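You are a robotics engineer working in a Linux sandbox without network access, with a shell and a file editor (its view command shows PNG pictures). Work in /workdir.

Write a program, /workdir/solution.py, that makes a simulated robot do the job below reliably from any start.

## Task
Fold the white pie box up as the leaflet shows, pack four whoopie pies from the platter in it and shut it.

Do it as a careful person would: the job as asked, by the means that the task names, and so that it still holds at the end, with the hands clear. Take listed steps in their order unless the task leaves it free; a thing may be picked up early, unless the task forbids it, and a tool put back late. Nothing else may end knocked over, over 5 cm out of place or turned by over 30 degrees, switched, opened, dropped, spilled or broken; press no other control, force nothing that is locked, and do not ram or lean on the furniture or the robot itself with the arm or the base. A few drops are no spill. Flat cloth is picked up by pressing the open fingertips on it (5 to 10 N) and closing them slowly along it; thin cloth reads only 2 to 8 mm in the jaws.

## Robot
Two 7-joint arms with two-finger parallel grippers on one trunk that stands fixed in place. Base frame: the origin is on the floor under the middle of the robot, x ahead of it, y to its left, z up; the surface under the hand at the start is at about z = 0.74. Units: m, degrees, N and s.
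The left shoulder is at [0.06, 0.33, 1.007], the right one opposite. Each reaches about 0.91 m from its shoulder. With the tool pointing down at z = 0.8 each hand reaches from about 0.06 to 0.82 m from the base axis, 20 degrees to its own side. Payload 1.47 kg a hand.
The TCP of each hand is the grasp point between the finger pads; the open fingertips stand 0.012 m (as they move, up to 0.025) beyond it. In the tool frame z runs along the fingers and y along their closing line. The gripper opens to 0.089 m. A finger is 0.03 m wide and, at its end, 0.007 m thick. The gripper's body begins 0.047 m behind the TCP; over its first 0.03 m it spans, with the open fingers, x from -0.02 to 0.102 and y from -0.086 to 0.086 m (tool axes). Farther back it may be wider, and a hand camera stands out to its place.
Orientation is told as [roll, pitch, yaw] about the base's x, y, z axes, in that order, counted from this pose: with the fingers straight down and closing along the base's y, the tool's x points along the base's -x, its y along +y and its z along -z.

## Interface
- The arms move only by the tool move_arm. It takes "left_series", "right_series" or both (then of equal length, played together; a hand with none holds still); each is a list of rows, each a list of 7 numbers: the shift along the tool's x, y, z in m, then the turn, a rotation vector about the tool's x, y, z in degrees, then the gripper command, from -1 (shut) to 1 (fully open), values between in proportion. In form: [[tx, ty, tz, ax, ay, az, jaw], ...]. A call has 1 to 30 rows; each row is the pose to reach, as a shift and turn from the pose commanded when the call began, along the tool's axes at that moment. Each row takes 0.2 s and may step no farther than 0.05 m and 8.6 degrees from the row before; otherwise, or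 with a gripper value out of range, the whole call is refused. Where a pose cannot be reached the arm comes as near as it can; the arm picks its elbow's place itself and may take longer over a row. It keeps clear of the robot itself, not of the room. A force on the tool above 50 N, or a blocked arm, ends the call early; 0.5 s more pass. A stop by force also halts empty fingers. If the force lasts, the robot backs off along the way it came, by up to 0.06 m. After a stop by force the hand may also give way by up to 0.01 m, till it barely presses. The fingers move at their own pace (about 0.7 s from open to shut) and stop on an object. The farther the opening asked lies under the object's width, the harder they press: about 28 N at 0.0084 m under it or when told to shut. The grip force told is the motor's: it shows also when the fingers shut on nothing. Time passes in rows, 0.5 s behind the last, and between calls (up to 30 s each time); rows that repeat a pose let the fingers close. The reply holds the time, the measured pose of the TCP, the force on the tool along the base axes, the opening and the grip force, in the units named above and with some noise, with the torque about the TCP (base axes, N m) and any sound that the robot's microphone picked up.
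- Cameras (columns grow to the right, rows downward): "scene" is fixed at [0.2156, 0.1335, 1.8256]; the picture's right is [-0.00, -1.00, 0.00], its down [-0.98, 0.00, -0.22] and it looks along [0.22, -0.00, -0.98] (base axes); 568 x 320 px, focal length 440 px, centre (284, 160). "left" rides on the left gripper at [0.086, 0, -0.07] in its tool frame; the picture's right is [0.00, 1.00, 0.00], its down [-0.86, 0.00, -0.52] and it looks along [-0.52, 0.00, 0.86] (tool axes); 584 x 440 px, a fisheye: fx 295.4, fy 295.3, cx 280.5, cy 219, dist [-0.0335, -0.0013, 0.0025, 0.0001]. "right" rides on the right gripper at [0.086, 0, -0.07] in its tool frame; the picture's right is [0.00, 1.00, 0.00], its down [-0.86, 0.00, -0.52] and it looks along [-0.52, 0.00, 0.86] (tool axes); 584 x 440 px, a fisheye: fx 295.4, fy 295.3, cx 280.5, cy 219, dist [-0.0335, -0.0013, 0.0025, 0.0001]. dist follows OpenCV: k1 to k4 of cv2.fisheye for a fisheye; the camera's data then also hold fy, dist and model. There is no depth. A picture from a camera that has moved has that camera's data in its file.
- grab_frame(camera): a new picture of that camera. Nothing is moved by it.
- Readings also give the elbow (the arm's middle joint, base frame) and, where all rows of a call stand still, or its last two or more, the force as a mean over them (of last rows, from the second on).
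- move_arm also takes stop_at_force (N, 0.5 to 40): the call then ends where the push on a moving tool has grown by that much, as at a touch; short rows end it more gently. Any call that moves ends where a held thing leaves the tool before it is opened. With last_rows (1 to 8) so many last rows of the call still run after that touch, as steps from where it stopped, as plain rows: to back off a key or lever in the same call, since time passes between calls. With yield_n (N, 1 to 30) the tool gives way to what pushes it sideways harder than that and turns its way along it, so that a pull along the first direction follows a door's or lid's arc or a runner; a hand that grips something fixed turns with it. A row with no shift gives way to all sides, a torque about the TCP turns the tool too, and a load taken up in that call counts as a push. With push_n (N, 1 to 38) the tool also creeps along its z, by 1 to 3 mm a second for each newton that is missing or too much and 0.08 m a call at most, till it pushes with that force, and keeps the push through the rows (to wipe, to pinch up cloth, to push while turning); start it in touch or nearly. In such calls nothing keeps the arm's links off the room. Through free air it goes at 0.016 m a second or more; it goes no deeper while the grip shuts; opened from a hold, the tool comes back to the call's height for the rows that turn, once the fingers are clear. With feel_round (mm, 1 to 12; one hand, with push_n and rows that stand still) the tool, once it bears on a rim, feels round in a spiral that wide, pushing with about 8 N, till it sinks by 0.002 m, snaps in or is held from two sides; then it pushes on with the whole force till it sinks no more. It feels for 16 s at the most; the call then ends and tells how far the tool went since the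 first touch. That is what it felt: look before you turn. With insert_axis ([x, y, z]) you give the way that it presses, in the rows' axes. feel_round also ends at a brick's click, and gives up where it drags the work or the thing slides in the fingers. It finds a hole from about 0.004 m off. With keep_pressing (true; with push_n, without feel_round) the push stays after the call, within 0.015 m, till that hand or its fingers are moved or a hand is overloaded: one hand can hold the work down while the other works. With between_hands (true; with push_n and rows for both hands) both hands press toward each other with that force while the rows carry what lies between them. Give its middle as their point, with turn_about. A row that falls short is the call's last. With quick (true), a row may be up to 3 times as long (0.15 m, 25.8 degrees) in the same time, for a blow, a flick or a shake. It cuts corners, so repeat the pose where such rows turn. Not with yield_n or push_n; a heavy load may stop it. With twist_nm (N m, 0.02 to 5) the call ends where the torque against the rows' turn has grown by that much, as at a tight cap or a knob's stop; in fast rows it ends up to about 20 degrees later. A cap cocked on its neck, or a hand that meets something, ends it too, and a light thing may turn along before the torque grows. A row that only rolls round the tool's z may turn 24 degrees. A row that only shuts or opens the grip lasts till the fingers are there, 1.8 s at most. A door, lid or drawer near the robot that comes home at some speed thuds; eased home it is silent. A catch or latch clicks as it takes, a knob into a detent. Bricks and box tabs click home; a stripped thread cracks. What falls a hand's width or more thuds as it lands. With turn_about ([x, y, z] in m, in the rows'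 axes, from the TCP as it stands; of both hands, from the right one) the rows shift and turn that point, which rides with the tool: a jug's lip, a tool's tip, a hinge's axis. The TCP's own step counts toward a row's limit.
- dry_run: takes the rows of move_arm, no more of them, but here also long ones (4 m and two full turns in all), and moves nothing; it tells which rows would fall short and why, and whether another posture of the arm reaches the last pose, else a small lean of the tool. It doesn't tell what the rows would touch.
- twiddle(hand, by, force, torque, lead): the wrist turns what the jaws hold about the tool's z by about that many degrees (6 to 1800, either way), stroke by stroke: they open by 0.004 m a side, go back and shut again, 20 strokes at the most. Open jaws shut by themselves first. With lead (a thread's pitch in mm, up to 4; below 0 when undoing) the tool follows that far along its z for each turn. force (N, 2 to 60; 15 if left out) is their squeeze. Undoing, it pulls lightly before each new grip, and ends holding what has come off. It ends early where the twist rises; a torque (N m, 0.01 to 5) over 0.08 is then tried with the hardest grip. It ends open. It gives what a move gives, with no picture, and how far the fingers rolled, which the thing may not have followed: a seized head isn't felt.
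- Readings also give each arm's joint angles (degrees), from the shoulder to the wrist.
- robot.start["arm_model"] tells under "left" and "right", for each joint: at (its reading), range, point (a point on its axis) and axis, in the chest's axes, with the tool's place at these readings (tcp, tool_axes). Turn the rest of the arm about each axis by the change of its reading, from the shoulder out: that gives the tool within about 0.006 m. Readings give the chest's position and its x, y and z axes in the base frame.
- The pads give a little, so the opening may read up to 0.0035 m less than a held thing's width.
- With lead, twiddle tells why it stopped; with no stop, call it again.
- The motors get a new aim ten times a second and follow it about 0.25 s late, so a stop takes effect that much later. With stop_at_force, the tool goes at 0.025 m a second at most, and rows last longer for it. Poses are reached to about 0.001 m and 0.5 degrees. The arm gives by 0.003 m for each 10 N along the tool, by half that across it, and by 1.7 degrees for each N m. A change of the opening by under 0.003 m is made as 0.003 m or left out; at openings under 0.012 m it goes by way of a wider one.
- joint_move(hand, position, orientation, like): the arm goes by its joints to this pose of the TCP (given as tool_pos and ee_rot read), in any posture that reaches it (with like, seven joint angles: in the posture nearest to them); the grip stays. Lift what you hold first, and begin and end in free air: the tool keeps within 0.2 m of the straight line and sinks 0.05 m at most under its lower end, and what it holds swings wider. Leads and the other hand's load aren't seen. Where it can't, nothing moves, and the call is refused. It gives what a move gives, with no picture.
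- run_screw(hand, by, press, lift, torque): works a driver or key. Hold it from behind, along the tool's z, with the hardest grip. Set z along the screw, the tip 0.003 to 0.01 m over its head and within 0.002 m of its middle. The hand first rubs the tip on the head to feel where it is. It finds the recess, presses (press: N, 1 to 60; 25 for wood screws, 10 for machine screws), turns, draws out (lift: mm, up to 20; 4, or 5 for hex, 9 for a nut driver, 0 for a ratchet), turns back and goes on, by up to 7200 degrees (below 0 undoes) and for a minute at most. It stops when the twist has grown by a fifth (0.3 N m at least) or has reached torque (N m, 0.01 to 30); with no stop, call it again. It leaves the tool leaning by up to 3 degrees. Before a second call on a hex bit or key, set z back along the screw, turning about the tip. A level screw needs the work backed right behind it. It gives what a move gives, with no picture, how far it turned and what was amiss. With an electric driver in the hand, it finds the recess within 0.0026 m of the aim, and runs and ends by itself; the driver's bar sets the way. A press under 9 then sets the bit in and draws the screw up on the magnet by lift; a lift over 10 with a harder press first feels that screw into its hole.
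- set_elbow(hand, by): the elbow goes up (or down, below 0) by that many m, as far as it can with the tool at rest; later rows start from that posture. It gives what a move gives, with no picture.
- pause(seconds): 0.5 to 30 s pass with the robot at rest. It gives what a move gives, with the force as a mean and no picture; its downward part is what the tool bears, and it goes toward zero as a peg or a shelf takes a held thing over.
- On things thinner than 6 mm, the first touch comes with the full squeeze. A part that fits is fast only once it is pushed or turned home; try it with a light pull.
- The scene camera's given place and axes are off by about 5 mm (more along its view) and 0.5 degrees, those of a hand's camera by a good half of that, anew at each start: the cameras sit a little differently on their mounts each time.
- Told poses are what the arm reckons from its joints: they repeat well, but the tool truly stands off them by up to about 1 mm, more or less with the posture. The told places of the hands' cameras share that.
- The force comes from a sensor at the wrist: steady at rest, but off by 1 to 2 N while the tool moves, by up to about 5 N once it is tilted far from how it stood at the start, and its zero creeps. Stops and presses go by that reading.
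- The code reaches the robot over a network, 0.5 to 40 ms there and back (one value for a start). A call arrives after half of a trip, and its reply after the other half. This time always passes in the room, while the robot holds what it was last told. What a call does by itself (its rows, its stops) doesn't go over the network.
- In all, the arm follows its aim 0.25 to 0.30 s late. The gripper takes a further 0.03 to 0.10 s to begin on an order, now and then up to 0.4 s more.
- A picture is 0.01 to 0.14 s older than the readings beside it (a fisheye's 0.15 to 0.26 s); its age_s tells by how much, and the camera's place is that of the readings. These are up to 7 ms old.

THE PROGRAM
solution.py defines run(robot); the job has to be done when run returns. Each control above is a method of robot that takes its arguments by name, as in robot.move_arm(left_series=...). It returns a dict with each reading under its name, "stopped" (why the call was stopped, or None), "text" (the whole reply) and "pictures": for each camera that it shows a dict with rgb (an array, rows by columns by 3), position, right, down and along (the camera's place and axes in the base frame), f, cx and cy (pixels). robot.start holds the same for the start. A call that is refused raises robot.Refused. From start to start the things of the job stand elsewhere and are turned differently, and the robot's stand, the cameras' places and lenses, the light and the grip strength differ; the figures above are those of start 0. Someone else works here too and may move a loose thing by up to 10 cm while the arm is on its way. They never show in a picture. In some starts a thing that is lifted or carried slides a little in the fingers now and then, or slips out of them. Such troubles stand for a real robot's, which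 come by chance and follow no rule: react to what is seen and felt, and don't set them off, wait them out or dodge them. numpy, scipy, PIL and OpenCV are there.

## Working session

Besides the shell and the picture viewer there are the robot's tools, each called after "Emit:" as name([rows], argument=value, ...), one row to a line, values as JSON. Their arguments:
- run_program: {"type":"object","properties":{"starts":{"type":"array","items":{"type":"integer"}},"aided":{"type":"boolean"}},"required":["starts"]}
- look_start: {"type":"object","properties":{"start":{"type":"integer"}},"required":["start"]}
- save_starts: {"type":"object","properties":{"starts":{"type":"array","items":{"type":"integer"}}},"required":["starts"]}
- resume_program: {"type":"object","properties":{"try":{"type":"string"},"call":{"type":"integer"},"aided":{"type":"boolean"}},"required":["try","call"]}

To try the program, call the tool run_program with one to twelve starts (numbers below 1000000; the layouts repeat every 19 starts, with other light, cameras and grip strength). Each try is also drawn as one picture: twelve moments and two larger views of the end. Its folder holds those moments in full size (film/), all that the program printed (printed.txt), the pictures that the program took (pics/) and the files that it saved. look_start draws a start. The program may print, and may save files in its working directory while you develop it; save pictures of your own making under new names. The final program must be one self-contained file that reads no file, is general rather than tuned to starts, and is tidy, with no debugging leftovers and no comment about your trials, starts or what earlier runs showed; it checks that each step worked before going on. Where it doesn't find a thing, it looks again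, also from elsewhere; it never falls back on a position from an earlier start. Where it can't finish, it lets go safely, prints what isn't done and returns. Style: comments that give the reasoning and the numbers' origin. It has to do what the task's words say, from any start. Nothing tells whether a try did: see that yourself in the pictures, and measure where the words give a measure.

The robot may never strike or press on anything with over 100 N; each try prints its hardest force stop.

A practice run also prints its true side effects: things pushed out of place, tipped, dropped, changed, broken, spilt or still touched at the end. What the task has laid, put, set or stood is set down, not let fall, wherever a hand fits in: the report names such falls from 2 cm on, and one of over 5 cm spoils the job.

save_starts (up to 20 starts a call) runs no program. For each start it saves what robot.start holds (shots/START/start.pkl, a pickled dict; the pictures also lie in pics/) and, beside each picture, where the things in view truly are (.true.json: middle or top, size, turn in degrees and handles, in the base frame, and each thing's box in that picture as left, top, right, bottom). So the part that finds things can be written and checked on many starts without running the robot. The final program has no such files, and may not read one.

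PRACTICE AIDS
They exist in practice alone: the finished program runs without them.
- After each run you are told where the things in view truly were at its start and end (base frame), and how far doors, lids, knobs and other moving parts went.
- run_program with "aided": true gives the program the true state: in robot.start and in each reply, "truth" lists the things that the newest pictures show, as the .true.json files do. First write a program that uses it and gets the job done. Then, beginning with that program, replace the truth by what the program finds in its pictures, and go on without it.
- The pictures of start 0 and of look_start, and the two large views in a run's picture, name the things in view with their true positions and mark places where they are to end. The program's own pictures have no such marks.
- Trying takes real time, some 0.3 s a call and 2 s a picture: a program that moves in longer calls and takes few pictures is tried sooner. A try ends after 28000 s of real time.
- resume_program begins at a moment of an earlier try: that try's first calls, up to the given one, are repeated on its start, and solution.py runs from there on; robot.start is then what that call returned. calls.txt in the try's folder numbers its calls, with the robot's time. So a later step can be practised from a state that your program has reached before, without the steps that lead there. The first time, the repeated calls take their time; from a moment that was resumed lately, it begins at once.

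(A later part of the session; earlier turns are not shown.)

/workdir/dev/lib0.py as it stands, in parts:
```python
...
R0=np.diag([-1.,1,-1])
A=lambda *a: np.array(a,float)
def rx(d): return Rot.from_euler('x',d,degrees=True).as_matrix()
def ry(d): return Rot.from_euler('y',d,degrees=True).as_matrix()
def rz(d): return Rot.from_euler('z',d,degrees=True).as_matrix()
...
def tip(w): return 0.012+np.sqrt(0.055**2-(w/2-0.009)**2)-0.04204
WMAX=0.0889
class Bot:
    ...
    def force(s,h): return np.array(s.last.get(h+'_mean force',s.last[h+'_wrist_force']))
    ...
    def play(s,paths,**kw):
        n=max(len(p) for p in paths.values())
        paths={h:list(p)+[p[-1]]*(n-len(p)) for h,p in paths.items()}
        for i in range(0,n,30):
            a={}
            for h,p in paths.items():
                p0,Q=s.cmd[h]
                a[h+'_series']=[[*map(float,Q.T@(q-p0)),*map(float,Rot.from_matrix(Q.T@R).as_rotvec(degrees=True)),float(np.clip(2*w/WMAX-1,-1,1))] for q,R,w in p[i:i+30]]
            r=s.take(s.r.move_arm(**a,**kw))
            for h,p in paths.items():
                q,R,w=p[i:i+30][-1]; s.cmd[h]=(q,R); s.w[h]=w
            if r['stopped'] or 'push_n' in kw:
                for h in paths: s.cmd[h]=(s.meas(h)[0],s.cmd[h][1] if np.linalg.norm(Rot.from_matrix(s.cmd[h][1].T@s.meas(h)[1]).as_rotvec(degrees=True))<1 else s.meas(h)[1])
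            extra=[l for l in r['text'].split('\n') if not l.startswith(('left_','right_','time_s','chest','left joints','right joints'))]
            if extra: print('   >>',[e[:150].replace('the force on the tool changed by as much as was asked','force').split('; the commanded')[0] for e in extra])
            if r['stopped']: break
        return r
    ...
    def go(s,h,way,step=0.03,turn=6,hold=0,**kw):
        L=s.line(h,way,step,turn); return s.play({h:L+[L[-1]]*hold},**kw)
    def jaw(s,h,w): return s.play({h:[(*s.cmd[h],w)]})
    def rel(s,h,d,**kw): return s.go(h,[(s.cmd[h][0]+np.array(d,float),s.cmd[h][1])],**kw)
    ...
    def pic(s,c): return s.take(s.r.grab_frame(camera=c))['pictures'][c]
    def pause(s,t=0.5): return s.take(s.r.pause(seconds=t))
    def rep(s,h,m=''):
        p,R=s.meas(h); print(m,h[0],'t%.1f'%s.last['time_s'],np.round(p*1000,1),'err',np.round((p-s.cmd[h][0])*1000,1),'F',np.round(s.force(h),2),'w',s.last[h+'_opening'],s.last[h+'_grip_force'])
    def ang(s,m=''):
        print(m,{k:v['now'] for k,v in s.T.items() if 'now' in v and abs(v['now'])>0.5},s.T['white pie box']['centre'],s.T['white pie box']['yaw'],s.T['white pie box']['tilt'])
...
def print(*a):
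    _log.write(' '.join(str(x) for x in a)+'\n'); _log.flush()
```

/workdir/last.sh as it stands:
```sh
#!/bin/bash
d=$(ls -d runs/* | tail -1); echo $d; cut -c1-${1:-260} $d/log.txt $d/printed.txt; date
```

Emit:
run_program(starts=[0], aided=true)

```text
start 0: the program ran to its end; ended at 52 s after 32 calls; force stops 0; side effects: pie box is still touched; picture: runs/006_start0/film.png
truly, at the start (base frame, m): white pie box middle [0.443, 0.244, 0.741], turned -5.0 degrees; whoopie pie middle [0.549, -0.105, 0.766], turned 172.0 degrees; white pie box inside top [0.443, 0.246, 0.743], turned -5.0 degrees; whoopie pie middle [0.598, -0.183, 0.766], turned 102.0 degrees; whoopie pie middle [0.476, -0.151, 0.766], turned -118.0 degrees; whoopie pie middle [0.525, -0.229, 0.766], turned 32.0 degrees; white pie box front wall middle [0.431, 0.122, 0.741], turned to -0.0 degrees (shut 90.0, open 0.0); white pie box wall top middle [0.428, 0.093, 0.741], turned to -0.0 degrees (shut 90.0, open 0.0); platter middle [0.537, -0.167, 0.746], turned 32.0 degrees; white pie box inner wall middle [0.426, 0.065, 0.741], turned to 0.0 degrees (shut 90.0, open 0.0); white pie box right front ear middle [0.548, 0.111, 0.741], turned to -0.0 degrees (shut 90.0, open 0.0); white pie box left front ear middle [0.315, 0.133, 0.741], turned to -0.0 degrees (shut 90.0, open 0.0); white pie box right side middle [0.559, 0.233, 0.741], turned to 0.0 degrees (shut 90.0, open 0.0); white pie box left side middle [0.326, 0.255, 0.741], turned to 0.0 degrees (shut 90.0, open 0.0); white pie box back wall middle [0.454, 0.366, 0.741], turned to -0.0 degrees (shut 90.0, open 0.0); leaflet middle [0.745, 0.223, 0.873], turned -92.0 degrees
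truly, at the end (base frame, m): white pie box middle [0.45, 0.244, 0.741], turned -5.0 degrees; whoopie pie middle [0.549, -0.105, 0.766], turned 172.0 degrees; white pie box inside top [0.45, 0.246, 0.743], turned -5.0 degrees; whoopie pie middle [0.598, -0.183, 0.766], turned 102.0 degrees; whoopie pie middle [0.476, -0.151, 0.766], turned -118.0 degrees; whoopie pie middle [0.525, -0.229, 0.766], turned 32.0 degrees; white pie box back wall middle [0.46, 0.366, 0.741], turned to -0.0 degrees (shut 90.0, open 0.0); white pie box left side middle [0.333, 0.253, 0.742], turned to 0.5 degrees (shut 90.0, open 0.0); white pie box right back ear middle [0.576, 0.356, 0.742], turned to 0.0 degrees (shut 90.0, open 0.0); white pie box right side middle [0.567, 0.235, 0.742], turned to 0.0 degrees (shut 90.0, open 0.0); white pie box left back ear middle [0.343, 0.375, 0.742], turned to 0.0 degrees (shut 90.0, open 0.0); white pie box left front ear middle [0.324, 0.131, 0.742], turned to 0.0 degrees (shut 90.0, open 0.0); white pie box lid middle [0.469, 0.482, 0.741], turned to 0.0 degrees (shut 90.0, open 0.0); white pie box right lid wing middle [0.576, 0.477, 0.742], turned to 0.0 degrees (shut 90.0, open 0.0); white pie box front wall middle [0.44, 0.122, 0.742], turned to 0.0 degrees (shut 90.0, open 0.0); white pie box right front ear middle [0.557, 0.113, 0.742], turned to 0.0 degrees (shut 90.0, open 0.0)
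truly, parts that move: white pie box front wall turns from 90 (shut) to 0 (open) degrees: -0 at the start, -0 to -0 on the way, 0 at the end; white pie box wall top turns from 90 (shut) to 0 (open) degrees: -0 at the start, -0 to -0 on the way, -0 at the end; white pie box inner wall turns from 90 (shut) to 0 (open) degrees: 0 at the start, 0 to 0 on the way, 0 at the end; white pie box right front ear turns from 90 (shut) to 0 (open) degrees: -0 at the start, -0 to -0 on the way, 0 at the end; white pie box left front ear turns from 90 (shut) to 0 (open) degrees: -0 at the start, -0 to -0 on the way, 0 at the end; white pie box right side turns from 90 (shut) to 0 (open) degrees: 0 at the start, 0 to 0 on the way, 0 at the end; white pie box left side turns from 90 (shut) to 0 (open) degrees: 0 at the start, 0 to 0.5 on the way, 0.5 at the end; white pie box back wall turns from 90 (shut) to 0 (open) degrees: -0 at the start, -0 to -0 on the way, -0 at the end
```

```bash
cd /workdir; ./last.sh
```

```text
runs/006_start0
 l t4.7 [489.8 311.6 781.2] err [ 0.2 -0.4  0.2] F [0.51 1.48 0.69] w 0.0 22.8
   >> ['stopped in row 5 (left hand): force']
 l t6.2 [489.5 311.8 766.6] err [0. 0. 0.] F [0.  1.1 2.4] w 0.0 23.1
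 l t8.3 [489.6 311.9 765.2] err [0.1 0.1 7.6] F [-6.3   3.27 19.81] w 0.0 21.9
 r t13.4 [274.3 259.2 776.3] err [ 0.6 -0.7  0.1] F [-0.03  0.1  -0.48] w 0.0 23.1
   >> ['stopped in row 4 (right hand): force']
 r t14.8 [273.3 259.8 764.4] err [0. 0. 0.] F [ 0.3 -0.6  0.9] w 0.0 22.7
 r t15.9 [274.3 259.8 764.5] err [ 1.   0.  -0.4] F [0.05 0.02 0.15] w 0.0 22.8
   >> ['stopped in row 8 (right hand): force']
 r t18.1 [287.3 258.2 764.6] err [0. 0. 0.] F [-0.1 -0.5  0.1] w 0.0 22.5
 r t19.4 [287.7 258.4 764.8] err [-0.6  0.3  0.2] F [-0.6  -0.16  0.15] w 0.0 22.1
 {} [0.444, 0.244, 0.741] -5.0 0
 r t20.8 [288.7 258.5 764.9] err [-0.6  0.5  0.3] F [-1.26 -0.32  0.06] w 0.0 22.2
 {} [0.445, 0.244, 0.742] -5.0 0
 r t22.1 [289.5 258.4 765.2] err [-0.8  0.5  0.6] F [-1.23 -0.26  0.11] w 0.0 21.8
 {} [0.446, 0.244, 0.741] -5.0 0
 r t23.4 [290.9 258.2 764.4] err [-0.4  0.4 -0.2] F [-1.33 -0.36  0.44] w 0.0 21.8
 {} [0.447, 0.244, 0.741] -5.0 0
 r t24.7 [291.4 258.4 764.4] err [-0.9  0.7 -0.2] F [-1.35 -0.48  0.41] w 0.0 21.8
 {} [0.448, 0.244, 0.741] -5.0 0
 r t26.0 [292.3 258.2 764.6] err [-1.   0.6  0. ] F [-1.21 -0.43  0.47] w 0.0 22.7
 {} [0.449, 0.244, 0.741] -5.0 0
u [-0.15034551 -0.00046111  0.0246    ]
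3 r t27.6 [292.9 257.9 766.9] err [-0.4  0.3 -0.3] F [0.01 0.   0.11] w 0.0 22.9
 {} [0.45, 0.244, 0.741] -5.0 0
6 r t29.1 [292.8 258.  769.1] err [-0.7  0.4 -0.8] F [-0.15 -0.26 -0.24] w 0.0 22.8
 {} [0.45, 0.244, 0.741] -5.0 0
9 r t30.6 [293.8 257.9 772.3] err [-0.1  0.3 -0.2] F [-0.24  0.   -0.1 ] w 0.0 22.8
 {} [0.45, 0.244, 0.741] -5.0 0
12 r t32.1 [293.7 258.  774.8] err [-0.7  0.5 -0.3] F [ 0.05  0.13 -0.32] w 0.0 22.6
 {} [0.45, 0.244, 0.741] -5.0 0
15 r t33.6 [294.3 257.9 777.4] err [-0.7  0.4 -0.3] F [-0.01 -0.16 -0.28] w 0.0 22.5
 {} [0.45, 0.244, 0.741] -5.0 0
18 r t35.2 [295.5 258.1 779.8] err [-0.2  0.7 -0.4] F [-0.17 -0.12 -0.26] w 0.0 22.9
 {} [0.45, 0.244, 0.741] -5.0 0
21 r t36.7 [296.3 257.6 782.1] err [-0.3  0.3 -0.6] F [-0.07 -0.03 -0.2 ] w 0.0 22.5
 {} [0.45, 0.244, 0.741] -5.0 0
24 r t38.2 [297.5 257.6 785.3] err [-0.1  0.4  0.2] F [-0.1  -0.09 -0.31] w 0.0 22.6
 {} [0.45, 0.244, 0.741] -5.0 0
27 r t39.7 [298.3 257.5 787.4] err [-0.5  0.4 -0.1] F [-0.04 -0.09 -0.14] w 0.0 22.6
 {} [0.45, 0.244, 0.741] -5.0 0
30 r t41.2 [299.3 257.3 789.5] err [-0.7  0.3 -0.3] F [ 0.07 -0.12 -0.36] w 0.0 23.1
 {} [0.45, 0.244, 0.741] -5.0 0
36 r t43.0 [302.8 257.1 794.2] err [-0.1  0.4 -0.1] F [-0.02 -0.13 -0.54] w 0.0 22.7
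 {} [0.45, 0.244, 0.741] -5.0 0
42 r t44.7 [305.8 256.6 798.2] err [-0.4  0.2 -0.2] F [-0.06  0.01 -0.32] w 0.0 22.5
 {} [0.45, 0.244, 0.741] -5.0 0
48 r t46.4 [309.1 256.5 801.5] err [-0.8  0.4 -0.6] F [-0.31 -0.03 -0.24] w 0.0 22.6
 {} [0.45, 0.244, 0.741] -5.0 0
54 r t48.1 [313.6 256.2 804.9] err [-0.4  0.5 -0.6] F [-0.02 -0.05 -0.37] w 0.0 22.2
 {} [0.45, 0.244, 0.741] -5.0 0
60 r t49.9 [317.9 255.  808.4] err [-0.5 -0.3  0.1] F [ 0.06  0.21 -0.25] w 0.0 22.7
 {} [0.45, 0.244, 0.741] -5.0 0
 {} [0.45, 0.244, 0.741] -5.0 0
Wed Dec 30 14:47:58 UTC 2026
```

```bash
cd /workdir; cat > dev/e2.py <<'E'
def run(robot):
    b=Bot(robot)
    B=rz(-5.38); C=A(0.443,0.244,0.74)
    W=lambda u,v,z: C+B@A(u,v,z)
    b.play({h:[(*b.cmd[h],0)] for h in ('left','right')})
    t=tip(0)
    RL=B@rx(-30)@R0
    def at(u,v,z,R): return W(u,v,z)-t*R[:,2]
    b.go('left',[(at(0.04,0.0,0.1,RL),RL),(at(0.04,0.0,0.02,RL),RL)],hold=2); b.rep('left')
    b.rel('left',(0,0,-0.03),step=0.005,stop_at_force=2); b.rep('left')
    b.rel('left',(-0.002,0,-0.009),step=0.002,hold=3); b.rep('left')
    RR=B@R0
    b.go('right',[(at(-0.17,-0.0,0.10,RR),RR),(at(-0.17,-0.0,0.012,RR),RR)],hold=2); b.rep('right')
    b.rel('right',(0,0,-0.03),step=0.005,stop_at_force=2); b.rep('right')
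    z0=b.cmd['right'][0][2]
    b.rel('right',(0,0,0.0003),hold=2); b.rep('right')
    b.rel('right',B@A(0.02,0,0),step=0.002,stop_at_force=2); b.rep('right')
    for k in range(12):
        b.rel('right',B@A(0.001,0,0),hold=3); b.rep('right'); b.rep('left'); b.ang()
        if b.force('right')[0]<-6: break
    p0=b.cmd['right'][0]; print('u',B.T@(p0-C))
    L=0.0505
    for a in list(range(3,31,3))+list(range(36,61,6)):
        r=np.radians(a)
        b.go('right',[(p0+B@A(L*(1-np.cos(r)),0,L*np.sin(r)),RR)],step=0.002,hold=3); b.rep('right',a); b.ang()
        if b.force('right')[0]>-0.4: break
    b.pic('right')
    b.rel('right',B@A(-0.03,0,0),step=0.005,hold=3);b.pic('right'); b.ang()
E
cat dev/lib0.py dev/e2.py > solution.py
```

```text
(no output)
```

Emit:
run_program(starts=[0], aided=true)

```text
start 0: the program ran to its end; ended at 39 s after 25 calls; force stops 0; side effects: pie box is still touched; picture: runs/007_start0/film.png
truly, at the start (base frame, m): white pie box middle [0.443, 0.244, 0.741], turned -5.0 degrees; whoopie pie middle [0.549, -0.105, 0.766], turned 172.0 degrees; white pie box inside top [0.443, 0.246, 0.743], turned -5.0 degrees; whoopie pie middle [0.598, -0.183, 0.766], turned 102.0 degrees; whoopie pie middle [0.476, -0.151, 0.766], turned -118.0 degrees; whoopie pie middle [0.525, -0.229, 0.766], turned 32.0 degrees; white pie box front wall middle [0.431, 0.122, 0.741], turned to -0.0 degrees (shut 90.0, open 0.0); white pie box wall top middle [0.428, 0.093, 0.741], turned to -0.0 degrees (shut 90.0, open 0.0); platter middle [0.537, -0.167, 0.746], turned 32.0 degrees; white pie box inner wall middle [0.426, 0.065, 0.741], turned to 0.0 degrees (shut 90.0, open 0.0); white pie box right front ear middle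 [0.548, 0.111, 0.741], turned to -0.0 degrees (shut 90.0, open 0.0); white pie box left front ear middle [0.315, 0.133, 0.741], turned to -0.0 degrees (shut 90.0, open 0.0); white pie box right side middle [0.559, 0.233, 0.741], turned to 0.0 degrees (shut 90.0, open 0.0); white pie box left side middle [0.326, 0.255, 0.741], turned to 0.0 degrees (shut 90.0, open 0.0); white pie box back wall middle [0.454, 0.366, 0.741], turned to -0.0 degrees (shut 90.0, open 0.0); leaflet middle [0.745, 0.223, 0.873], turned -92.0 degrees
truly, at the end (base frame, m): white pie box middle [0.456, 0.243, 0.741], turned -5.0 degrees; whoopie pie middle [0.549, -0.105, 0.766], turned 172.0 degrees; white pie box inside top [0.456, 0.244, 0.743], turned -5.0 degrees; whoopie pie middle [0.598, -0.183, 0.766], turned 102.0 degrees; whoopie pie middle [0.476, -0.151, 0.766], turned -118.0 degrees; whoopie pie middle [0.525, -0.229, 0.766], turned 32.0 degrees; white pie box left side middle [0.339, 0.252, 0.742], turned to 0.7 degrees (shut 90.0, open 0.0); white pie box right side middle [0.573, 0.233, 0.742], turned to 0.0 degrees (shut 90.0, open 0.0); white pie box back wall middle [0.466, 0.365, 0.741], turned to -0.0 degrees (shut 90.0, open 0.0); white pie box front wall middle [0.446, 0.121, 0.742], turned to 0.0 degrees (shut 90.0, open 0.0); white pie box left back ear middle [0.349, 0.374, 0.742], turned to 0.0 degrees (shut 90.0, open 0.0); white pie box right back ear middle [0.582, 0.355, 0.742], turned to 0.0 degrees (shut 90.0, open 0.0); white pie box left front ear middle [0.329, 0.13, 0.742], turned to 0.0 degrees (shut 90.0, open 0.0); white pie box right front ear middle [0.563, 0.111, 0.742], turned to 0.0 degrees (shut 90.0, open 0.0); white pie box wall top middle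 [0.444, 0.092, 0.742], turned to -0.0 degrees (shut 90.0, open 0.0); white pie box inner wall middle [0.441, 0.064, 0.742], turned to -0.0 degrees (shut 90.0, open 0.0)
truly, parts that move: white pie box front wall turns from 90 (shut) to 0 (open) degrees: -0 at the start, -0 to -0 on the way, 0 at the end; white pie box wall top turns from 90 (shut) to 0 (open) degrees: -0 at the start, -0 to -0 on the way, -0 at the end; white pie box inner wall turns from 90 (shut) to 0 (open) degrees: 0 at the start, 0 to 0 on the way, -0 at the end; white pie box right front ear turns from 90 (shut) to 0 (open) degrees: -0 at the start, -0 to -0 on the way, 0 at the end; white pie box left front ear turns from 90 (shut) to 0 (open) degrees: -0 at the start, -0 to -0 on the way, 0 at the end; white pie box right side turns from 90 (shut) to 0 (open) degrees: 0 at the start, 0 to 0 on the way, 0 at the end; white pie box left side turns from 90 (shut) to 0 (open) degrees: 0 at the start, 0 to 0.7 on the way, 0.7 at the end; white pie box back wall turns from 90 (shut) to 0 (open) degrees: -0 at the start, -0 to -0 on the way, -0 at the end
```

```bash
cd /workdir; ./last.sh
```

```text
runs/007_start0
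 l t4.6 [483.9 252.4 780.6] err [-0.1  0.1 -0.4] F [0.4  1.49 0.59] w 0.0 22.8
   >> ['stopped in row 5 (left hand): force']
 l t6.0 [484.1 251.7 766.6] err [0. 0. 0.] F [0.5 1.5 2.1] w 0.0 22.2
 l t8.1 [483.9 251.7 765.2] err [1.8 0.  7.6] F [-2.02  3.36 18.65] w 0.0 21.7
 r t13.2 [273.9 259.3 776.2] err [ 0.2 -0.6 -0. ] F [ 0.07  0.12 -0.43] w 0.0 21.9
   >> ['stopped in row 4 (right hand): force']
 r t14.7 [275.5 259.3 764.2] err [0. 0. 0.] F [ 0.2 -0.7  0.8] w 0.0 22.9
 r t15.8 [274.2 259.2 764.2] err [-1.3 -0.1 -0.3] F [ 0.18 -0.28  0.22] w 0.0 22.8
   >> ['stopped in row 8 (right hand): force']
 r t17.9 [286.9 258.6 764.1] err [0. 0. 0.] F [-0.3  0.  -0.1] w 0.0 22.5
 r t19.3 [287.7 258.6 764.5] err [-0.2  0.1  0.4] F [-1.6  -0.29  0.31] w 0.0 22.0
 l t19.3 [484.2 252.  766.7] err [2.1 0.3 9.1] F [0.94 1.41 2.14] w 0.0 22.9
 {} [0.444, 0.244, 0.741] -5.0 0
 r t20.6 [288.4 258.6 764.6] err [-0.5  0.2  0.5] F [-1.73 -0.38  0.47] w 0.0 21.6
 l t20.6 [484.1 252.  766.7] err [2.  0.3 9.1] F [0.92 1.51 2.16] w 0.0 23.0
 {} [0.445, 0.244, 0.741] -5.0 0
 r t21.9 [289.2 258.8 764.8] err [-0.7  0.5  0.7] F [-1.83 -0.27  0.14] w 0.0 22.1
 l t21.9 [484.2 252.  766.7] err [2.1 0.3 9.1] F [0.92 1.49 2.11] w 0.0 22.5
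 {} [0.446, 0.244, 0.741] -5.0 0
 r t23.2 [290.7 257.8 764.4] err [-0.2 -0.4  0.3] F [-1.58  0.12  0.5 ] w 0.0 21.7
 l t23.2 [484.2 251.9 766.7] err [2.1 0.2 9.1] F [0.92 1.35 2.16] w 0.0 22.3
 {} [0.447, 0.243, 0.741] -5.0 0
 r t24.5 [291.3 257.7 764.6] err [-0.6 -0.4  0.5] F [-1.57 -0.1   0.38] w 0.0 21.4
 l t24.5 [484.2 252.  766.7] err [2.1 0.3 9.1] F [0.88 1.4  2.07] w 0.0 22.6
 {} [0.448, 0.243, 0.741] -5.0 0
 r t25.9 [292.4 257.8 764.5] err [-0.5 -0.2  0.4] F [-1.49 -0.21  0.28] w 0.0 22.1
 l t25.9 [484.2 252.  766.7] err [2.1 0.3 9.1] F [0.91 1.43 2.14] w 0.0 22.5
 {} [0.449, 0.243, 0.741] -5.0 0
 r t27.2 [293.4 257.8 764.7] err [-0.5 -0.1  0.6] F [-1.55 -0.2   0.3 ] w 0.0 22.1
 l t27.2 [484.2 252.  766.7] err [2.1 0.3 9.1] F [0.95 1.42 2.04] w 0.0 22.7
 {} [0.45, 0.243, 0.741] -5.0 0
 r t28.5 [294.6 258.  764.2] err [-0.3  0.2  0.1] F [-1.66 -0.01  0.65] w 0.0 22.6
 l t28.5 [484.1 252.  766.7] err [2.  0.3 9.1] F [0.83 1.38 2.21] w 0.0 22.3
 {} [0.451, 0.243, 0.741] -5.0 0
 r t29.8 [295.4 258.  764.7] err [-0.5  0.2  0.6] F [-1.6  -0.13  0.29] w 0.0 22.0
 l t29.8 [484.2 252.  766.7] err [2.1 0.3 9.1] F [0.86 1.28 2.19] w 0.0 22.0
 {} [0.452, 0.243, 0.741] -5.0 0
 r t31.1 [296.5 257.1 764.7] err [-0.4 -0.6  0.6] F [-1.19  0.25  0.12] w 0.0 23.0
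 l t31.1 [484.2 251.9 766.7] err [2.1 0.2 9.1] F [0.95 1.1  2.27] w 0.0 22.0
 {} [0.453, 0.243, 0.741] -5.0 0
 r t32.5 [297.3 257.1 764.8] err [-0.6 -0.5  0.7] F [-1.42 -0.11  0.24] w 0.0 22.5
 l t32.5 [484.2 252.  766.7] err [2.1 0.3 9.1] F [0.96 1.23 2.3 ] w 0.0 22.5
 {} [0.454, 0.243, 0.741] -5.0 0
 r t33.8 [298.2 257.  764.7] err [-0.6 -0.5  0.6] F [-1.27 -0.19  0.34] w 0.0 22.6
 l t33.8 [484.2 252.  766.7] err [2.1 0.3 9.1] F [0.96 1.28 2.15] w 0.0 22.5
 {} [0.455, 0.243, 0.741] -5.0 0
u [-1.44781249e-01 -1.00376053e-04  2.41000000e-02]
3 r t35.3 [299.4 257.1 767. ] err [ 0.5 -0.4  0.3] F [-0.89 -0.17 -0.49] w 0.0 22.7
 {'left side': 0.7} [0.456, 0.243, 0.741] -5.0 0
6 r t36.8 [299.  257.2 769.4] err [-0.1 -0.2  0. ] F [-0.13 -0.26 -0.27] w 0.0 22.4
 {'left side': 0.7} [0.456, 0.243, 0.741] -5.0 0
 {'left side': 0.7} [0.456, 0.243, 0.741] -5.0 0
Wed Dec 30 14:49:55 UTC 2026
```

```bash
cd /workdir; python3 - <<'E'
s=open('dev/lib0.py').read()
s=s.replace("""        n=max(len(p) for p in paths.values())
""","""        paths=dict(paths)
        for h in s.held:
            if h not in paths: paths[h]=[(*s.cmd[h],s.w[h])]
        n=max(len(p) for p in paths.values())
""").replace("s.T={}\n","s.T={}; s.held=set()\n")
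s=s.replace("                for h in paths: s.cmd[h]=(s.meas","                for h in set(paths)-s.held: s.cmd[h]=(s.meas")
open('dev/lib0.py','w').write(s)
s=open('dev/e2.py').read()
s=s.replace("    RR=B@R0\n","    RR=B@R0; b.held={'left'}\n").replace("b.rel('right',(0,0,-0.03),step=0.005,stop_at_force=2); b.rep('right')","b.rel('right',(0,0,-0.012),step=0.005); b.rep('right'); b.rep('left')").replace("b.rel('right',B@A(0.02,0,0),step=0.002,stop_at_force=2); b.rep('right')","b.rel('right',B@A(0.012,0,0),step=0.002); b.rep('right')")
open('dev/e2.py','w').write(s)
E
cat dev/lib0.py dev/e2.py > solution.py
```

```text
(no output)
```

Emit:
run_program(starts=[0], aided=true)

```text
start 0: the program ran to its end; ended at 35 s after 22 calls; force stops 0; side effects: pie box is still touched; picture: runs/008_start0/film.png
truly, at the start (base frame, m): white pie box middle [0.443, 0.244, 0.741], turned -5.0 degrees; whoopie pie middle [0.549, -0.105, 0.766], turned 172.0 degrees; white pie box inside top [0.443, 0.246, 0.743], turned -5.0 degrees; whoopie pie middle [0.598, -0.183, 0.766], turned 102.0 degrees; whoopie pie middle [0.476, -0.151, 0.766], turned -118.0 degrees; whoopie pie middle [0.525, -0.229, 0.766], turned 32.0 degrees; white pie box front wall middle [0.431, 0.122, 0.741], turned to -0.0 degrees (shut 90.0, open 0.0); white pie box wall top middle [0.428, 0.093, 0.741], turned to -0.0 degrees (shut 90.0, open 0.0); platter middle [0.537, -0.167, 0.746], turned 32.0 degrees; white pie box inner wall middle [0.426, 0.065, 0.741], turned to 0.0 degrees (shut 90.0, open 0.0); white pie box right front ear middle [0.548, 0.111, 0.741], turned to -0.0 degrees (shut 90.0, open 0.0); white pie box left front ear middle [0.315, 0.133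, 0.741], turned to -0.0 degrees (shut 90.0, open 0.0); white pie box right side middle [0.559, 0.233, 0.741], turned to 0.0 degrees (shut 90.0, open 0.0); white pie box left side middle [0.326, 0.255, 0.741], turned to 0.0 degrees (shut 90.0, open 0.0); white pie box back wall middle [0.454, 0.366, 0.741], turned to -0.0 degrees (shut 90.0, open 0.0); leaflet middle [0.745, 0.223, 0.873], turned -92.0 degrees
truly, at the end (base frame, m): white pie box middle [0.445, 0.243, 0.741], turned -5.0 degrees; whoopie pie middle [0.549, -0.105, 0.766], turned 172.0 degrees; white pie box inside top [0.445, 0.245, 0.743], turned -5.0 degrees; whoopie pie middle [0.598, -0.183, 0.766], turned 102.0 degrees; whoopie pie middle [0.476, -0.151, 0.766], turned -118.0 degrees; whoopie pie middle [0.525, -0.229, 0.766], turned 32.0 degrees; white pie box left side middle [0.328, 0.254, 0.742], turned to 0.3 degrees (shut 90.0, open 0.0); white pie box right side middle [0.561, 0.232, 0.742], turned to 0.0 degrees (shut 90.0, open 0.0); white pie box back wall middle [0.456, 0.365, 0.741], turned to 0.0 degrees (shut 90.0, open 0.0); white pie box right back ear middle [0.573, 0.353, 0.742], turned to 0.0 degrees (shut 90.0, open 0.0); white pie box left back ear middle [0.34, 0.375, 0.742], turned to 0.0 degrees (shut 90.0, open 0.0); white pie box front wall middle [0.433, 0.122, 0.742], turned to 0.0 degrees (shut 90.0, open 0.0); white pie box left front ear middle [0.317, 0.132, 0.742], turned to 0.0 degrees (shut 90.0, open 0.0); white pie box right front ear middle [0.55, 0.11, 0.742], turned to 0.0 degrees (shut 90.0, open 0.0); white pie box wall top middle [0.43, 0.093, 0.742], turned to 0.0 degrees (shut 90.0, open 0.0); white pie box inner wall middle [0.428, 0.064, 0.742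], turned to -0.0 degrees (shut 90.0, open 0.0)
truly, parts that move: white pie box front wall turns from 90 (shut) to 0 (open) degrees: -0 at the start, -0 to -0 on the way, 0 at the end; white pie box wall top turns from 90 (shut) to 0 (open) degrees: -0 at the start, -0 to -0 on the way, 0 at the end; white pie box inner wall turns from 90 (shut) to 0 (open) degrees: 0 at the start, 0 to 0 on the way, -0 at the end; white pie box right front ear turns from 90 (shut) to 0 (open) degrees: -0 at the start, -0 to -0 on the way, 0 at the end; white pie box left front ear turns from 90 (shut) to 0 (open) degrees: -0 at the start, -0 to -0 on the way, 0 at the end; white pie box right side turns from 90 (shut) to 0 (open) degrees: 0 at the start, 0 to 0 on the way, 0 at the end; white pie box left side turns from 90 (shut) to 0 (open) degrees: 0 at the start, 0 to 5.9 on the way, 0.3 at the end; white pie box back wall turns from 90 (shut) to 0 (open) degrees: -0 at the start, -0 to -0 on the way, 0 at the end
```

```bash
cd /workdir; ./last.sh
```

```text
runs/008_start0
 l t4.6 [483.9 252.4 780.6] err [-0.1  0.1 -0.4] F [0.4  1.49 0.59] w 0.0 22.8
   >> ['stopped in row 5 (left hand): force']
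 l t6.0 [484.1 251.7 766.6] err [0. 0. 0.] F [0.5 1.5 2.1] w 0.0 22.2
 l t8.1 [483.9 251.7 765.2] err [1.8 0.  7.6] F [-2.02  3.36 18.65] w 0.0 21.7
 r t13.2 [273.9 259.3 776.2] err [ 0.2 -0.6 -0. ] F [ 0.07  0.12 -0.43] w 0.0 21.9
 r t14.4 [274.4 259.3 764.3] err [ 0.7 -0.6  0.1] F [ 0.5 -0.2  0.4] w 0.0 22.5
 l t14.4 [484.  251.7 765.2] err [1.9 0.  7.6] F [-1.9  3.3 18.7] w 0.0 22.6
 r t15.5 [274.1 259.3 764.3] err [ 0.4 -0.6 -0.2] F [ 0.41 -0.19  0.19] w 0.0 23.0
 r t17.2 [286.3 258.5 764.4] err [ 0.6 -0.3 -0.1] F [-0.2 -0.2  0. ] w 0.0 22.3
 r t18.5 [286.7 258.5 764.5] err [ 0.  -0.2 -0. ] F [-1.   -0.15  0.14] w 0.0 22.2
 l t18.5 [484.  251.6 765.2] err [ 1.9 -0.1  7.6] F [-1.67  3.13 18.54] w 0.0 22.7
 {} [0.443, 0.244, 0.741] -5.0 0
 r t19.9 [286.8 258.5 764.5] err [-0.9 -0.1 -0. ] F [-2.32 -0.09 -0.03] w 0.0 21.9
 l t19.9 [484.1 251.6 765.2] err [ 2.  -0.1  7.6] F [-1.57  3.1  18.45] w 0.0 22.5
 {} [0.443, 0.244, 0.741] -5.0 0
 r t21.2 [286.8 258.6 764.6] err [-1.9  0.1  0.1] F [-3.99 -0.57  0.33] w 0.0 22.1
 l t21.2 [484.1 251.6 765.2] err [ 2.  -0.1  7.6] F [-1.41  3.08 18.31] w 0.0 22.3
 {} [0.443, 0.244, 0.741] -5.0 0
 r t22.5 [286.9 258.5 764.8] err [-2.8  0.1  0.3] F [-5.29 -1.09  0.79] w 0.0 21.6
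 l t22.5 [484.1 251.6 765.2] err [ 2.  -0.1  7.6] F [-1.23  3.03 18.21] w 0.0 22.2
 {} [0.443, 0.244, 0.741] -5.0 0
 r t23.8 [287.1 258.4 764.8] err [-3.6  0.1  0.3] F [-5.86  0.42  0.36] w 0.0 22.0
 l t23.8 [484.2 251.6 765.2] err [ 2.1 -0.1  7.6] F [-1.07  2.95 18.16] w 0.0 22.7
 {} [0.443, 0.244, 0.741] -5.0 0
 r t25.1 [287.3 258.4 764.8] err [-4.4  0.1  0.3] F [-6.93 -0.08  0.73] w 0.0 21.9
 l t25.1 [484.4 251.5 765.2] err [ 2.3 -0.2  7.6] F [-0.6   2.77 17.92] w 0.0 22.1
 {} [0.444, 0.244, 0.741] -5.0 0
u [-1.52000000e-01 -1.32124807e-16  2.45186399e-02]
3 r t26.7 [287.4 258.4 765.7] err [-4.3  0.2 -1.5] F [-6.4   0.43 -0.88] w 0.0 22.0
 {'left side': 1.1} [0.444, 0.243, 0.741] -5.0 0
6 r t28.2 [287.8 258.3 768. ] err [-4.1  0.1 -1.8] F [-6.34  0.6  -1.36] w 0.0 21.9
 {'left side': 3.9} [0.444, 0.243, 0.741] -5.0 0
9 r t29.7 [288.3 258.4 769.8] err [-4.   0.2 -2.6] F [-6.27 -0.13 -2.02] w 0.0 21.9
 {'left side': 5.9} [0.444, 0.243, 0.741] -5.0 0
12 r t31.2 [293.6 257.8 775. ] err [ 0.8 -0.3 -0. ] F [-0.7  -0.33 -0.5 ] w 0.0 22.5
 {} [0.445, 0.243, 0.741] -5.0 0
15 r t32.8 [294.3 257.7 777.2] err [ 0.9 -0.4 -0.4] F [-0.06 -0.26 -0.18] w 0.0 23.2
 {} [0.445, 0.243, 0.741] -5.0 0
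 {} [0.445, 0.243, 0.741] -5.0 0
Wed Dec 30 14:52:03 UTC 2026
```

```bash
cd /workdir; cat > dev/e2.py <<'E'
def run(robot):
    b=Bot(robot)
    B=rz(-5.38); C=A(0.443,0.244,0.74)
    W=lambda u,v,z: C+B@A(u,v,z)
    b.jaw('left',0)
    t=tip(0)
    RL=B@ry(20)@rx(-30)@R0
    def at(u,v,z,R): return W(u,v,z)-t*R[:,2]
    b.go('left',[(at(0.02,0.03,0.1,RL),RL),(at(0.02,0.03,0.02,RL),RL)],hold=2); b.rep('left')
    b.rel('left',(0,0,-0.03),step=0.005,stop_at_force=2); b.rep('left')
    b.rel('left',(-0.004,0,-0.012),step=0.002,hold=3); b.rep('left')
    b.held={'left'}
    RR=B@ry(-4)@rz(90)@R0   # tool y -> -u ; camera toward -v
    print(RR)
    loc=A(0,WMAX/2,tip(WMAX))
    P=lambda u,v,z: W(u,v,z)-RR@loc
    b.go('right',[(P(-0.15,-0.02,0.10),RR),(P(-0.15,-0.02,0.005),RR)],hold=2); b.rep('right')
    for k in range(8):
        b.rel('right',(0,0,-0.001),hold=3); b.rep('right')
        if b.force('right')[2]>1: break
    b.rel('right',B@A(0.008,0,0),step=0.002,hold=3); b.rep('right')
    for k in range(12):
        b.rel('right',B@A(0.002,0,0),hold=3); b.rep('right'); b.rep('left'); b.ang()
        if b.force('right')[0]<-8: break
    p0=b.cmd['right'][0]; print('u',B.T@(p0-C))
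    L=0.0505
    for a in list(range(3,31,3))+list(range(36,61,6)):
        r=np.radians(a)
        b.go('right',[(p0+B@A(L*(1-np.cos(r)),0,L*np.sin(r)),RR)],step=0.002,hold=3); b.rep('right',a); b.ang()
        if b.force('right')[0]>-1: break
    b.pic('right')
    b.rel('right',B@A(-0.03,0,0),step=0.005,hold=3);b.pic('right'); b.ang()
E
cat dev/lib0.py dev/e2.py > solution.py
```

```text
(no output)
```

Emit:
run_program(starts=[0], aided=true)

```text
start 0: the program ran to its end; ended at 41 s after 25 calls; force stops 0; side effects: pie box is still touched; picture: runs/009_start0/film.png
truly, at the start (base frame, m): white pie box middle [0.443, 0.244, 0.741], turned -5.0 degrees; whoopie pie middle [0.549, -0.105, 0.766], turned 172.0 degrees; white pie box inside top [0.443, 0.246, 0.743], turned -5.0 degrees; whoopie pie middle [0.598, -0.183, 0.766], turned 102.0 degrees; whoopie pie middle [0.476, -0.151, 0.766], turned -118.0 degrees; whoopie pie middle [0.525, -0.229, 0.766], turned 32.0 degrees; white pie box front wall middle [0.431, 0.122, 0.741], turned to -0.0 degrees (shut 90.0, open 0.0); white pie box wall top middle [0.428, 0.093, 0.741], turned to -0.0 degrees (shut 90.0, open 0.0); platter middle [0.537, -0.167, 0.746], turned 32.0 degrees; white pie box inner wall middle [0.426, 0.065, 0.741], turned to 0.0 degrees (shut 90.0, open 0.0); white pie box right front ear middle [0.548, 0.111, 0.741], turned to -0.0 degrees (shut 90.0, open 0.0); white pie box left front ear middle [0.315, 0.133, 0.741], turned to -0.0 degrees (shut 90.0, open 0.0); white pie box right side middle [0.559, 0.233, 0.741], turned to 0.0 degrees (shut 90.0, open 0.0); white pie box left side middle [0.326, 0.255, 0.741], turned to 0.0 degrees (shut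 90.0, open 0.0); white pie box back wall middle [0.454, 0.366, 0.741], turned to -0.0 degrees (shut 90.0, open 0.0); leaflet middle [0.745, 0.223, 0.873], turned -92.0 degrees
truly, at the end (base frame, m): white pie box middle [0.445, 0.243, 0.741], turned -5.0 degrees; whoopie pie middle [0.549, -0.105, 0.766], turned 172.0 degrees; white pie box inside top [0.445, 0.245, 0.743], turned -5.0 degrees; whoopie pie middle [0.598, -0.183, 0.766], turned 102.0 degrees; whoopie pie middle [0.476, -0.151, 0.766], turned -118.0 degrees; whoopie pie middle [0.525, -0.229, 0.766], turned 32.0 degrees; white pie box left side middle [0.328, 0.253, 0.742], turned to 0.1 degrees (shut 90.0, open 0.0); white pie box back wall middle [0.455, 0.365, 0.741], turned to 0.0 degrees (shut 90.0, open 0.0); white pie box right side middle [0.562, 0.233, 0.742], turned to 0.0 degrees (shut 90.0, open 0.0); white pie box left front ear middle [0.318, 0.131, 0.742], turned to -0.0 degrees (shut 90.0, open 0.0); white pie box right back ear middle [0.572, 0.354, 0.742], turned to 0.0 degrees (shut 90.0, open 0.0); white pie box left back ear middle [0.339, 0.375, 0.742], turned to 0.0 degrees (shut 90.0, open 0.0); white pie box front wall middle [0.434, 0.121, 0.742], turned to 0.0 degrees (shut 90.0, open 0.0); white pie box wall top middle [0.432, 0.093, 0.742], turned to -0.0 degrees (shut 90.0, open 0.0); white pie box right front ear middle [0.551, 0.111, 0.742], turned to 0.0 degrees (shut 90.0, open 0.0); white pie box lid middle [0.466, 0.482, 0.741], turned to -0.0 degrees (shut 90.0, open 0.0)
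truly, parts that move: white pie box front wall turns from 90 (shut) to 0 (open) degrees: -0 at the start, -0 to -0 on the way, 0 at the end; white pie box wall top turns from 90 (shut) to 0 (open) degrees: -0 at the start, -0 to -0 on the way, -0 at the end; white pie box inner wall turns from 90 (shut) to 0 (open) degrees: 0 at the start, 0 to 0 on the way, -0 at the end; white pie box right front ear turns from 90 (shut) to 0 (open) degrees: -0 at the start, -0 to -0 on the way, 0 at the end; white pie box left front ear turns from 90 (shut) to 0 (open) degrees: -0 at the start, -0 to -0 on the way, -0 at the end; white pie box right side turns from 90 (shut) to 0 (open) degrees: 0 at the start, 0 to 0 on the way, 0 at the end; white pie box left side turns from 90 (shut) to 0 (open) degrees: 0 at the start, 0 to 11.4 on the way, 0.1 at the end; white pie box back wall turns from 90 (shut) to 0 (open) degrees: -0 at the start, -0 to -0 on the way, 0 at the end
```

```bash
cd /workdir; ./last.sh
```

```text
runs/009_start0
 l t5.0 [474.1 283.2 779.4] err [ 0.1 -0.2 -0.3] F [0.93 1.16 0.6 ] w 0.0 22.8
   >> ['stopped in row 4 (left hand): force']
 l t6.3 [474.  283.2 770.4] err [0. 0. 0.] F [0.8 1.5 1.8] w 0.0 23.1
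 l t8.8 [473.6 283.4 768.5] err [ 3.6  0.2 10.1] F [-0.72  3.66 23.48] w 0.0 21.9
[[-9.37607909e-02 -9.93169535e-01  6.94491793e-02]
 [-9.95594754e-01  9.35323943e-02 -6.54042215e-03]
 [-1.54890487e-17 -6.97564737e-02 -9.97564050e-01]]
 r t14.2 [335.1 233.9 760.4] err [ 0.  -0.2  0.3] F [ 0.27 -0.24 -0.14] w 0.0889 0.1
 r t15.5 [334.8 233.6 759.5] err [-0.3 -0.5  0.4] F [ 0.06 -0.08  0.12] w 0.0889 0.0
 r t16.8 [334.8 233.6 758.5] err [-0.3 -0.5  0.4] F [-0.17 -0.19 -0.03] w 0.0889 0.1
 r t18.1 [334.9 233.7 757.6] err [-0.2 -0.4  0.5] F [-0.06 -0.19  0.17] w 0.0889 0.1
 r t19.5 [334.8 233.5 756.7] err [-0.3 -0.6  0.6] F [ 0.04 -0.22 -0.03] w 0.0889 0.1
 r t20.8 [335.6 233.8 755.4] err [ 0.5 -0.3  0.3] F [ 0.47 -0.13  1.09] w 0.0889 0.0
 r t22.7 [342.4 233.2 755.4] err [-0.7 -0.1  0.3] F [-0.94 -0.08  1.29] w 0.0889 0.1
 r t24.0 [342.5 233.4 755.3] err [-2.6  0.3  0.2] F [-3.58 -0.39  0.44] w 0.0889 0.2
 l t24.0 [473.7 283.3 768.5] err [ 3.7  0.1 10.1] F [-0.31  3.49 23.23] w 0.0 22.4
 {} [0.443, 0.244, 0.741] -5.0 0
 r t25.3 [342.7 233.3 755.2] err [-4.3  0.4  0.1] F [-5.48  0.38  0.3 ] w 0.0889 0.9
 l t25.3 [473.8 283.3 768.5] err [ 3.8  0.1 10.1] F [-0.11  3.36 23.08] w 0.0 22.8
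 {} [0.443, 0.244, 0.741] -5.0 0
 r t26.7 [342.9 233.3 755.2] err [-6.1  0.5  0.1] F [-6.69  0.12  0.49] w 0.0889 0.1
 l t26.7 [473.9 283.2 768.5] err [ 3.9  0.  10.1] F [-0.18  3.56 23.3 ] w 0.0 21.8
 {} [0.443, 0.244, 0.741] -5.0 0
 r t28.0 [343.2 233.3 755.2] err [-7.8  0.7  0.1] F [-8.89 -0.79  1.02] w 0.0893 0.2
 l t28.0 [474.1 283.2 768.5] err [ 4.1  0.  10.1] F [ 0.23  3.42 23.06] w 0.0 21.9
 {} [0.443, 0.244, 0.741] -5.0 0
u [-0.09049613 -0.02        0.01508255]
3 r t29.5 [344.  232.5 756.1] err [-7.1 -0.1 -1.6] F [-8.45 -0.75 -0.58] w 0.0889 0.1
 {'left side': 0.9} [0.444, 0.244, 0.741] -5.0 0
6 r t31.0 [344.3 232.6 758.5] err [-7.   0.1 -1.9] F [-8.02 -1.16 -1.1 ] w 0.0889 0.0
 {'left side': 3.5} [0.444, 0.244, 0.741] -5.0 0
9 r t32.6 [344.9 232.4 760.5] err [-6.7 -0.1 -2.5] F [-7.72 -0.82 -1.64] w 0.0889 0.1
 {'left side': 6.0} [0.444, 0.244, 0.741] -5.0 0
12 r t34.1 [345.2 232.5 763.5] err [-6.9  0.  -2.1] F [-8.09 -0.74 -2.26] w 0.0889 0.1
 {'left side': 9.1} [0.444, 0.243, 0.741] -5.0 0
15 r t35.6 [346.  232.2 765.5] err [-6.7 -0.2 -2.7] F [-7.95 -0.68 -2.57] w 0.0889 0.4
 {'left side': 11.4} [0.445, 0.243, 0.741] -5.0 0
18 r t37.1 [354.3 231.8 771.2] err [ 0.8 -0.5  0.5] F [-1.45 -0.06 -0.74] w 0.0889 0.1
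 {} [0.445, 0.243, 0.741] -5.0 0
21 r t38.6 [354.3 231.8 773.6] err [-0.1 -0.5  0.4] F [ 0.05 -0.26 -0.35] w 0.0889 0.1
 {} [0.445, 0.243, 0.741] -5.0 0
 {} [0.445, 0.243, 0.741] -5.0 0
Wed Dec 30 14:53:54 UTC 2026
```

```bash
cd /workdir; cat > dev/e2.py <<'E'
def run(robot):
    b=Bot(robot)
    B=rz(-5.38); C=A(0.443,0.244,0.74)
    W=lambda u,v,z: C+B@A(u,v,z)
    b.play({h:[(*b.cmd[h],0)] for h in ('left','right')})
    t=tip(0)
    RL=B@ry(15)@rx(-30)@R0
    def at(u,v,z,R): return W(u,v,z)-t*R[:,2]
    b.go('left',[(at(0.06,0.01,0.1,RL),RL),(at(0.06,0.01,0.02,RL),RL)],hold=2); b.rep('left')
    b.rel('left',(0,0,-0.03),step=0.005,stop_at_force=2); b.rep('left')
    b.rel('left',(-0.008,0,-0.016),step=0.002,hold=3); b.rep('left')
    b.held={'left'}
    RR=B@R0
    P=lambda u,v,z: at(u-0.015,v,z,RR)
    b.go('right',[(P(-0.15,0,0.10),RR),(P(-0.15,0,0.005),RR),(P(-0.15,0,0.0),RR),(P(-0.142,0,0.0),RR)],hold=2); b.rep('right')
    b.go('right',[(P(-0.131,0,0.0),RR)],step=0.002,hold=3); b.rep('right'); b.rep('left'); b.ang()
    def ft(a):
        F=-B.T@b.force('right'); r=np.radians(b.T['left side']['now']); print('    Ft %.2f N %.2f'%(F[2]*np.cos(r)+F[0]*np.sin(r),F[0]*np.cos(r)-F[2]*np.sin(r)))
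    L=0.0395
    for a in list(range(4,33,4))+list(range(36,61,6)):
        r=np.radians(a)
        b.go('right',[(P(-0.0915-L*np.cos(r),0,L*np.sin(r)),RR)],step=0.002,hold=3); b.rep('right',a); b.ang(); ft(a)
        if b.force('right')[0]>-1: break
    b.pic('right')
    p=b.cmd['right'][0]
    b.rel('right',B@A(-0.04,0,0),step=0.005,hold=3); b.ang('released')
    for uu in (-0.105,-0.093,-0.08,-0.07,-0.06):
        b.go('right',[(P(-0.15,0,0.028),RR),(P(uu,0,0.028),RR)],step=0.005,hold=3); b.rep('right',uu); b.ang(); ft(a)
        b.go('right',[(P(-0.15,0,0.028),RR)],step=0.01,hold=3); b.ang('released')
    b.pic('right')
    b.pause(20); b.ang('later')
E
cat dev/lib0.py dev/e2.py > solution.py
```

```text
(no output)
```

Emit:
run_program(starts=[0], aided=true)

```text
start 0: the program ran to its end; ended at 95 s after 33 calls; force stops 0; side effects: pie box is still touched; picture: runs/010_start0/film.png
truly, at the start (base frame, m): white pie box middle [0.443, 0.244, 0.741], turned -5.0 degrees; whoopie pie middle [0.549, -0.105, 0.766], turned 172.0 degrees; white pie box inside top [0.443, 0.246, 0.743], turned -5.0 degrees; whoopie pie middle [0.598, -0.183, 0.766], turned 102.0 degrees; whoopie pie middle [0.476, -0.151, 0.766], turned -118.0 degrees; whoopie pie middle [0.525, -0.229, 0.766], turned 32.0 degrees; white pie box front wall middle [0.431, 0.122, 0.741], turned to -0.0 degrees (shut 90.0, open 0.0); white pie box wall top middle [0.428, 0.093, 0.741], turned to -0.0 degrees (shut 90.0, open 0.0); platter middle [0.537, -0.167, 0.746], turned 32.0 degrees; white pie box inner wall middle [0.426, 0.065, 0.741], turned to 0.0 degrees (shut 90.0, open 0.0); white pie box right front ear middle [0.548, 0.111, 0.741], turned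 to -0.0 degrees (shut 90.0, open 0.0); white pie box left front ear middle [0.315, 0.133, 0.741], turned to -0.0 degrees (shut 90.0, open 0.0); white pie box right side middle [0.559, 0.233, 0.741], turned to 0.0 degrees (shut 90.0, open 0.0); white pie box left side middle [0.326, 0.255, 0.741], turned to 0.0 degrees (shut 90.0, open 0.0); white pie box back wall middle [0.454, 0.366, 0.741], turned to -0.0 degrees (shut 90.0, open 0.0); leaflet middle [0.745, 0.223, 0.873], turned -92.0 degrees
truly, at the end (base frame, m): white pie box middle [0.442, 0.244, 0.741], turned -5.0 degrees; whoopie pie middle [0.549, -0.105, 0.766], turned 172.0 degrees; white pie box inside top [0.442, 0.246, 0.743], turned -5.0 degrees; whoopie pie middle [0.598, -0.183, 0.766], turned 102.0 degrees; whoopie pie middle [0.476, -0.151, 0.766], turned -118.0 degrees; whoopie pie middle [0.525, -0.229, 0.766], turned 32.0 degrees; white pie box right side middle [0.559, 0.233, 0.742], turned to 1.3 degrees (shut 90.0, open 0.0); white pie box left side middle [0.327, 0.255, 0.751], turned to 21.1 degrees (shut 90.0, open 0.0); white pie box right back ear middle [0.57, 0.354, 0.742], turned to 0.0 degrees (shut 90.0, open 0.0); white pie box back wall middle [0.454, 0.366, 0.741], turned to 0.0 degrees (shut 90.0, open 0.0); white pie box left back ear middle [0.339, 0.376, 0.751], turned to 0.0 degrees (shut 90.0, open 0.0); white pie box left front ear middle [0.316, 0.133, 0.751], turned to -0.0 degrees (shut 90.0, open 0.0); white pie box right front ear middle [0.547, 0.111, 0.742], turned to 0.0 degrees (shut 90.0, open 0.0); white pie box front wall middle [0.431, 0.122, 0.742], turned to 0.2 degrees (shut 90.0, open 0.0); white pie box wall top middle [0.428, 0.094, 0.742], turned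 to -0.0 degrees (shut 90.0, open 0.0); white pie box inner wall middle [0.425, 0.065, 0.742], turned to -0.0 degrees (shut 90.0, open 0.0)
truly, parts that move: white pie box front wall turns from 90 (shut) to 0 (open) degrees: -0 at the start, -0 to 0.2 on the way, 0.2 at the end; white pie box wall top turns from 90 (shut) to 0 (open) degrees: -0 at the start, -0 to -0 on the way, -0 at the end; white pie box inner wall turns from 90 (shut) to 0 (open) degrees: 0 at the start, 0 to 0 on the way, -0 at the end; white pie box right front ear turns from 90 (shut) to 0 (open) degrees: -0 at the start, -0 to -0 on the way, 0 at the end; white pie box left front ear turns from 90 (shut) to 0 (open) degrees: -0 at the start, -0 to -0 on the way, -0 at the end; white pie box right side turns from 90 (shut) to 0 (open) degrees: 0 at the start, 0 to 1.7 on the way, 1.3 at the end; white pie box left side turns from 90 (shut) to 0 (open) degrees: 0 at the start, 0 to 48.7 on the way, 21.1 at the end; white pie box back wall turns from 90 (shut) to 0 (open) degrees: -0 at the start, -0 to 0.6 on the way, 0 at the end
```

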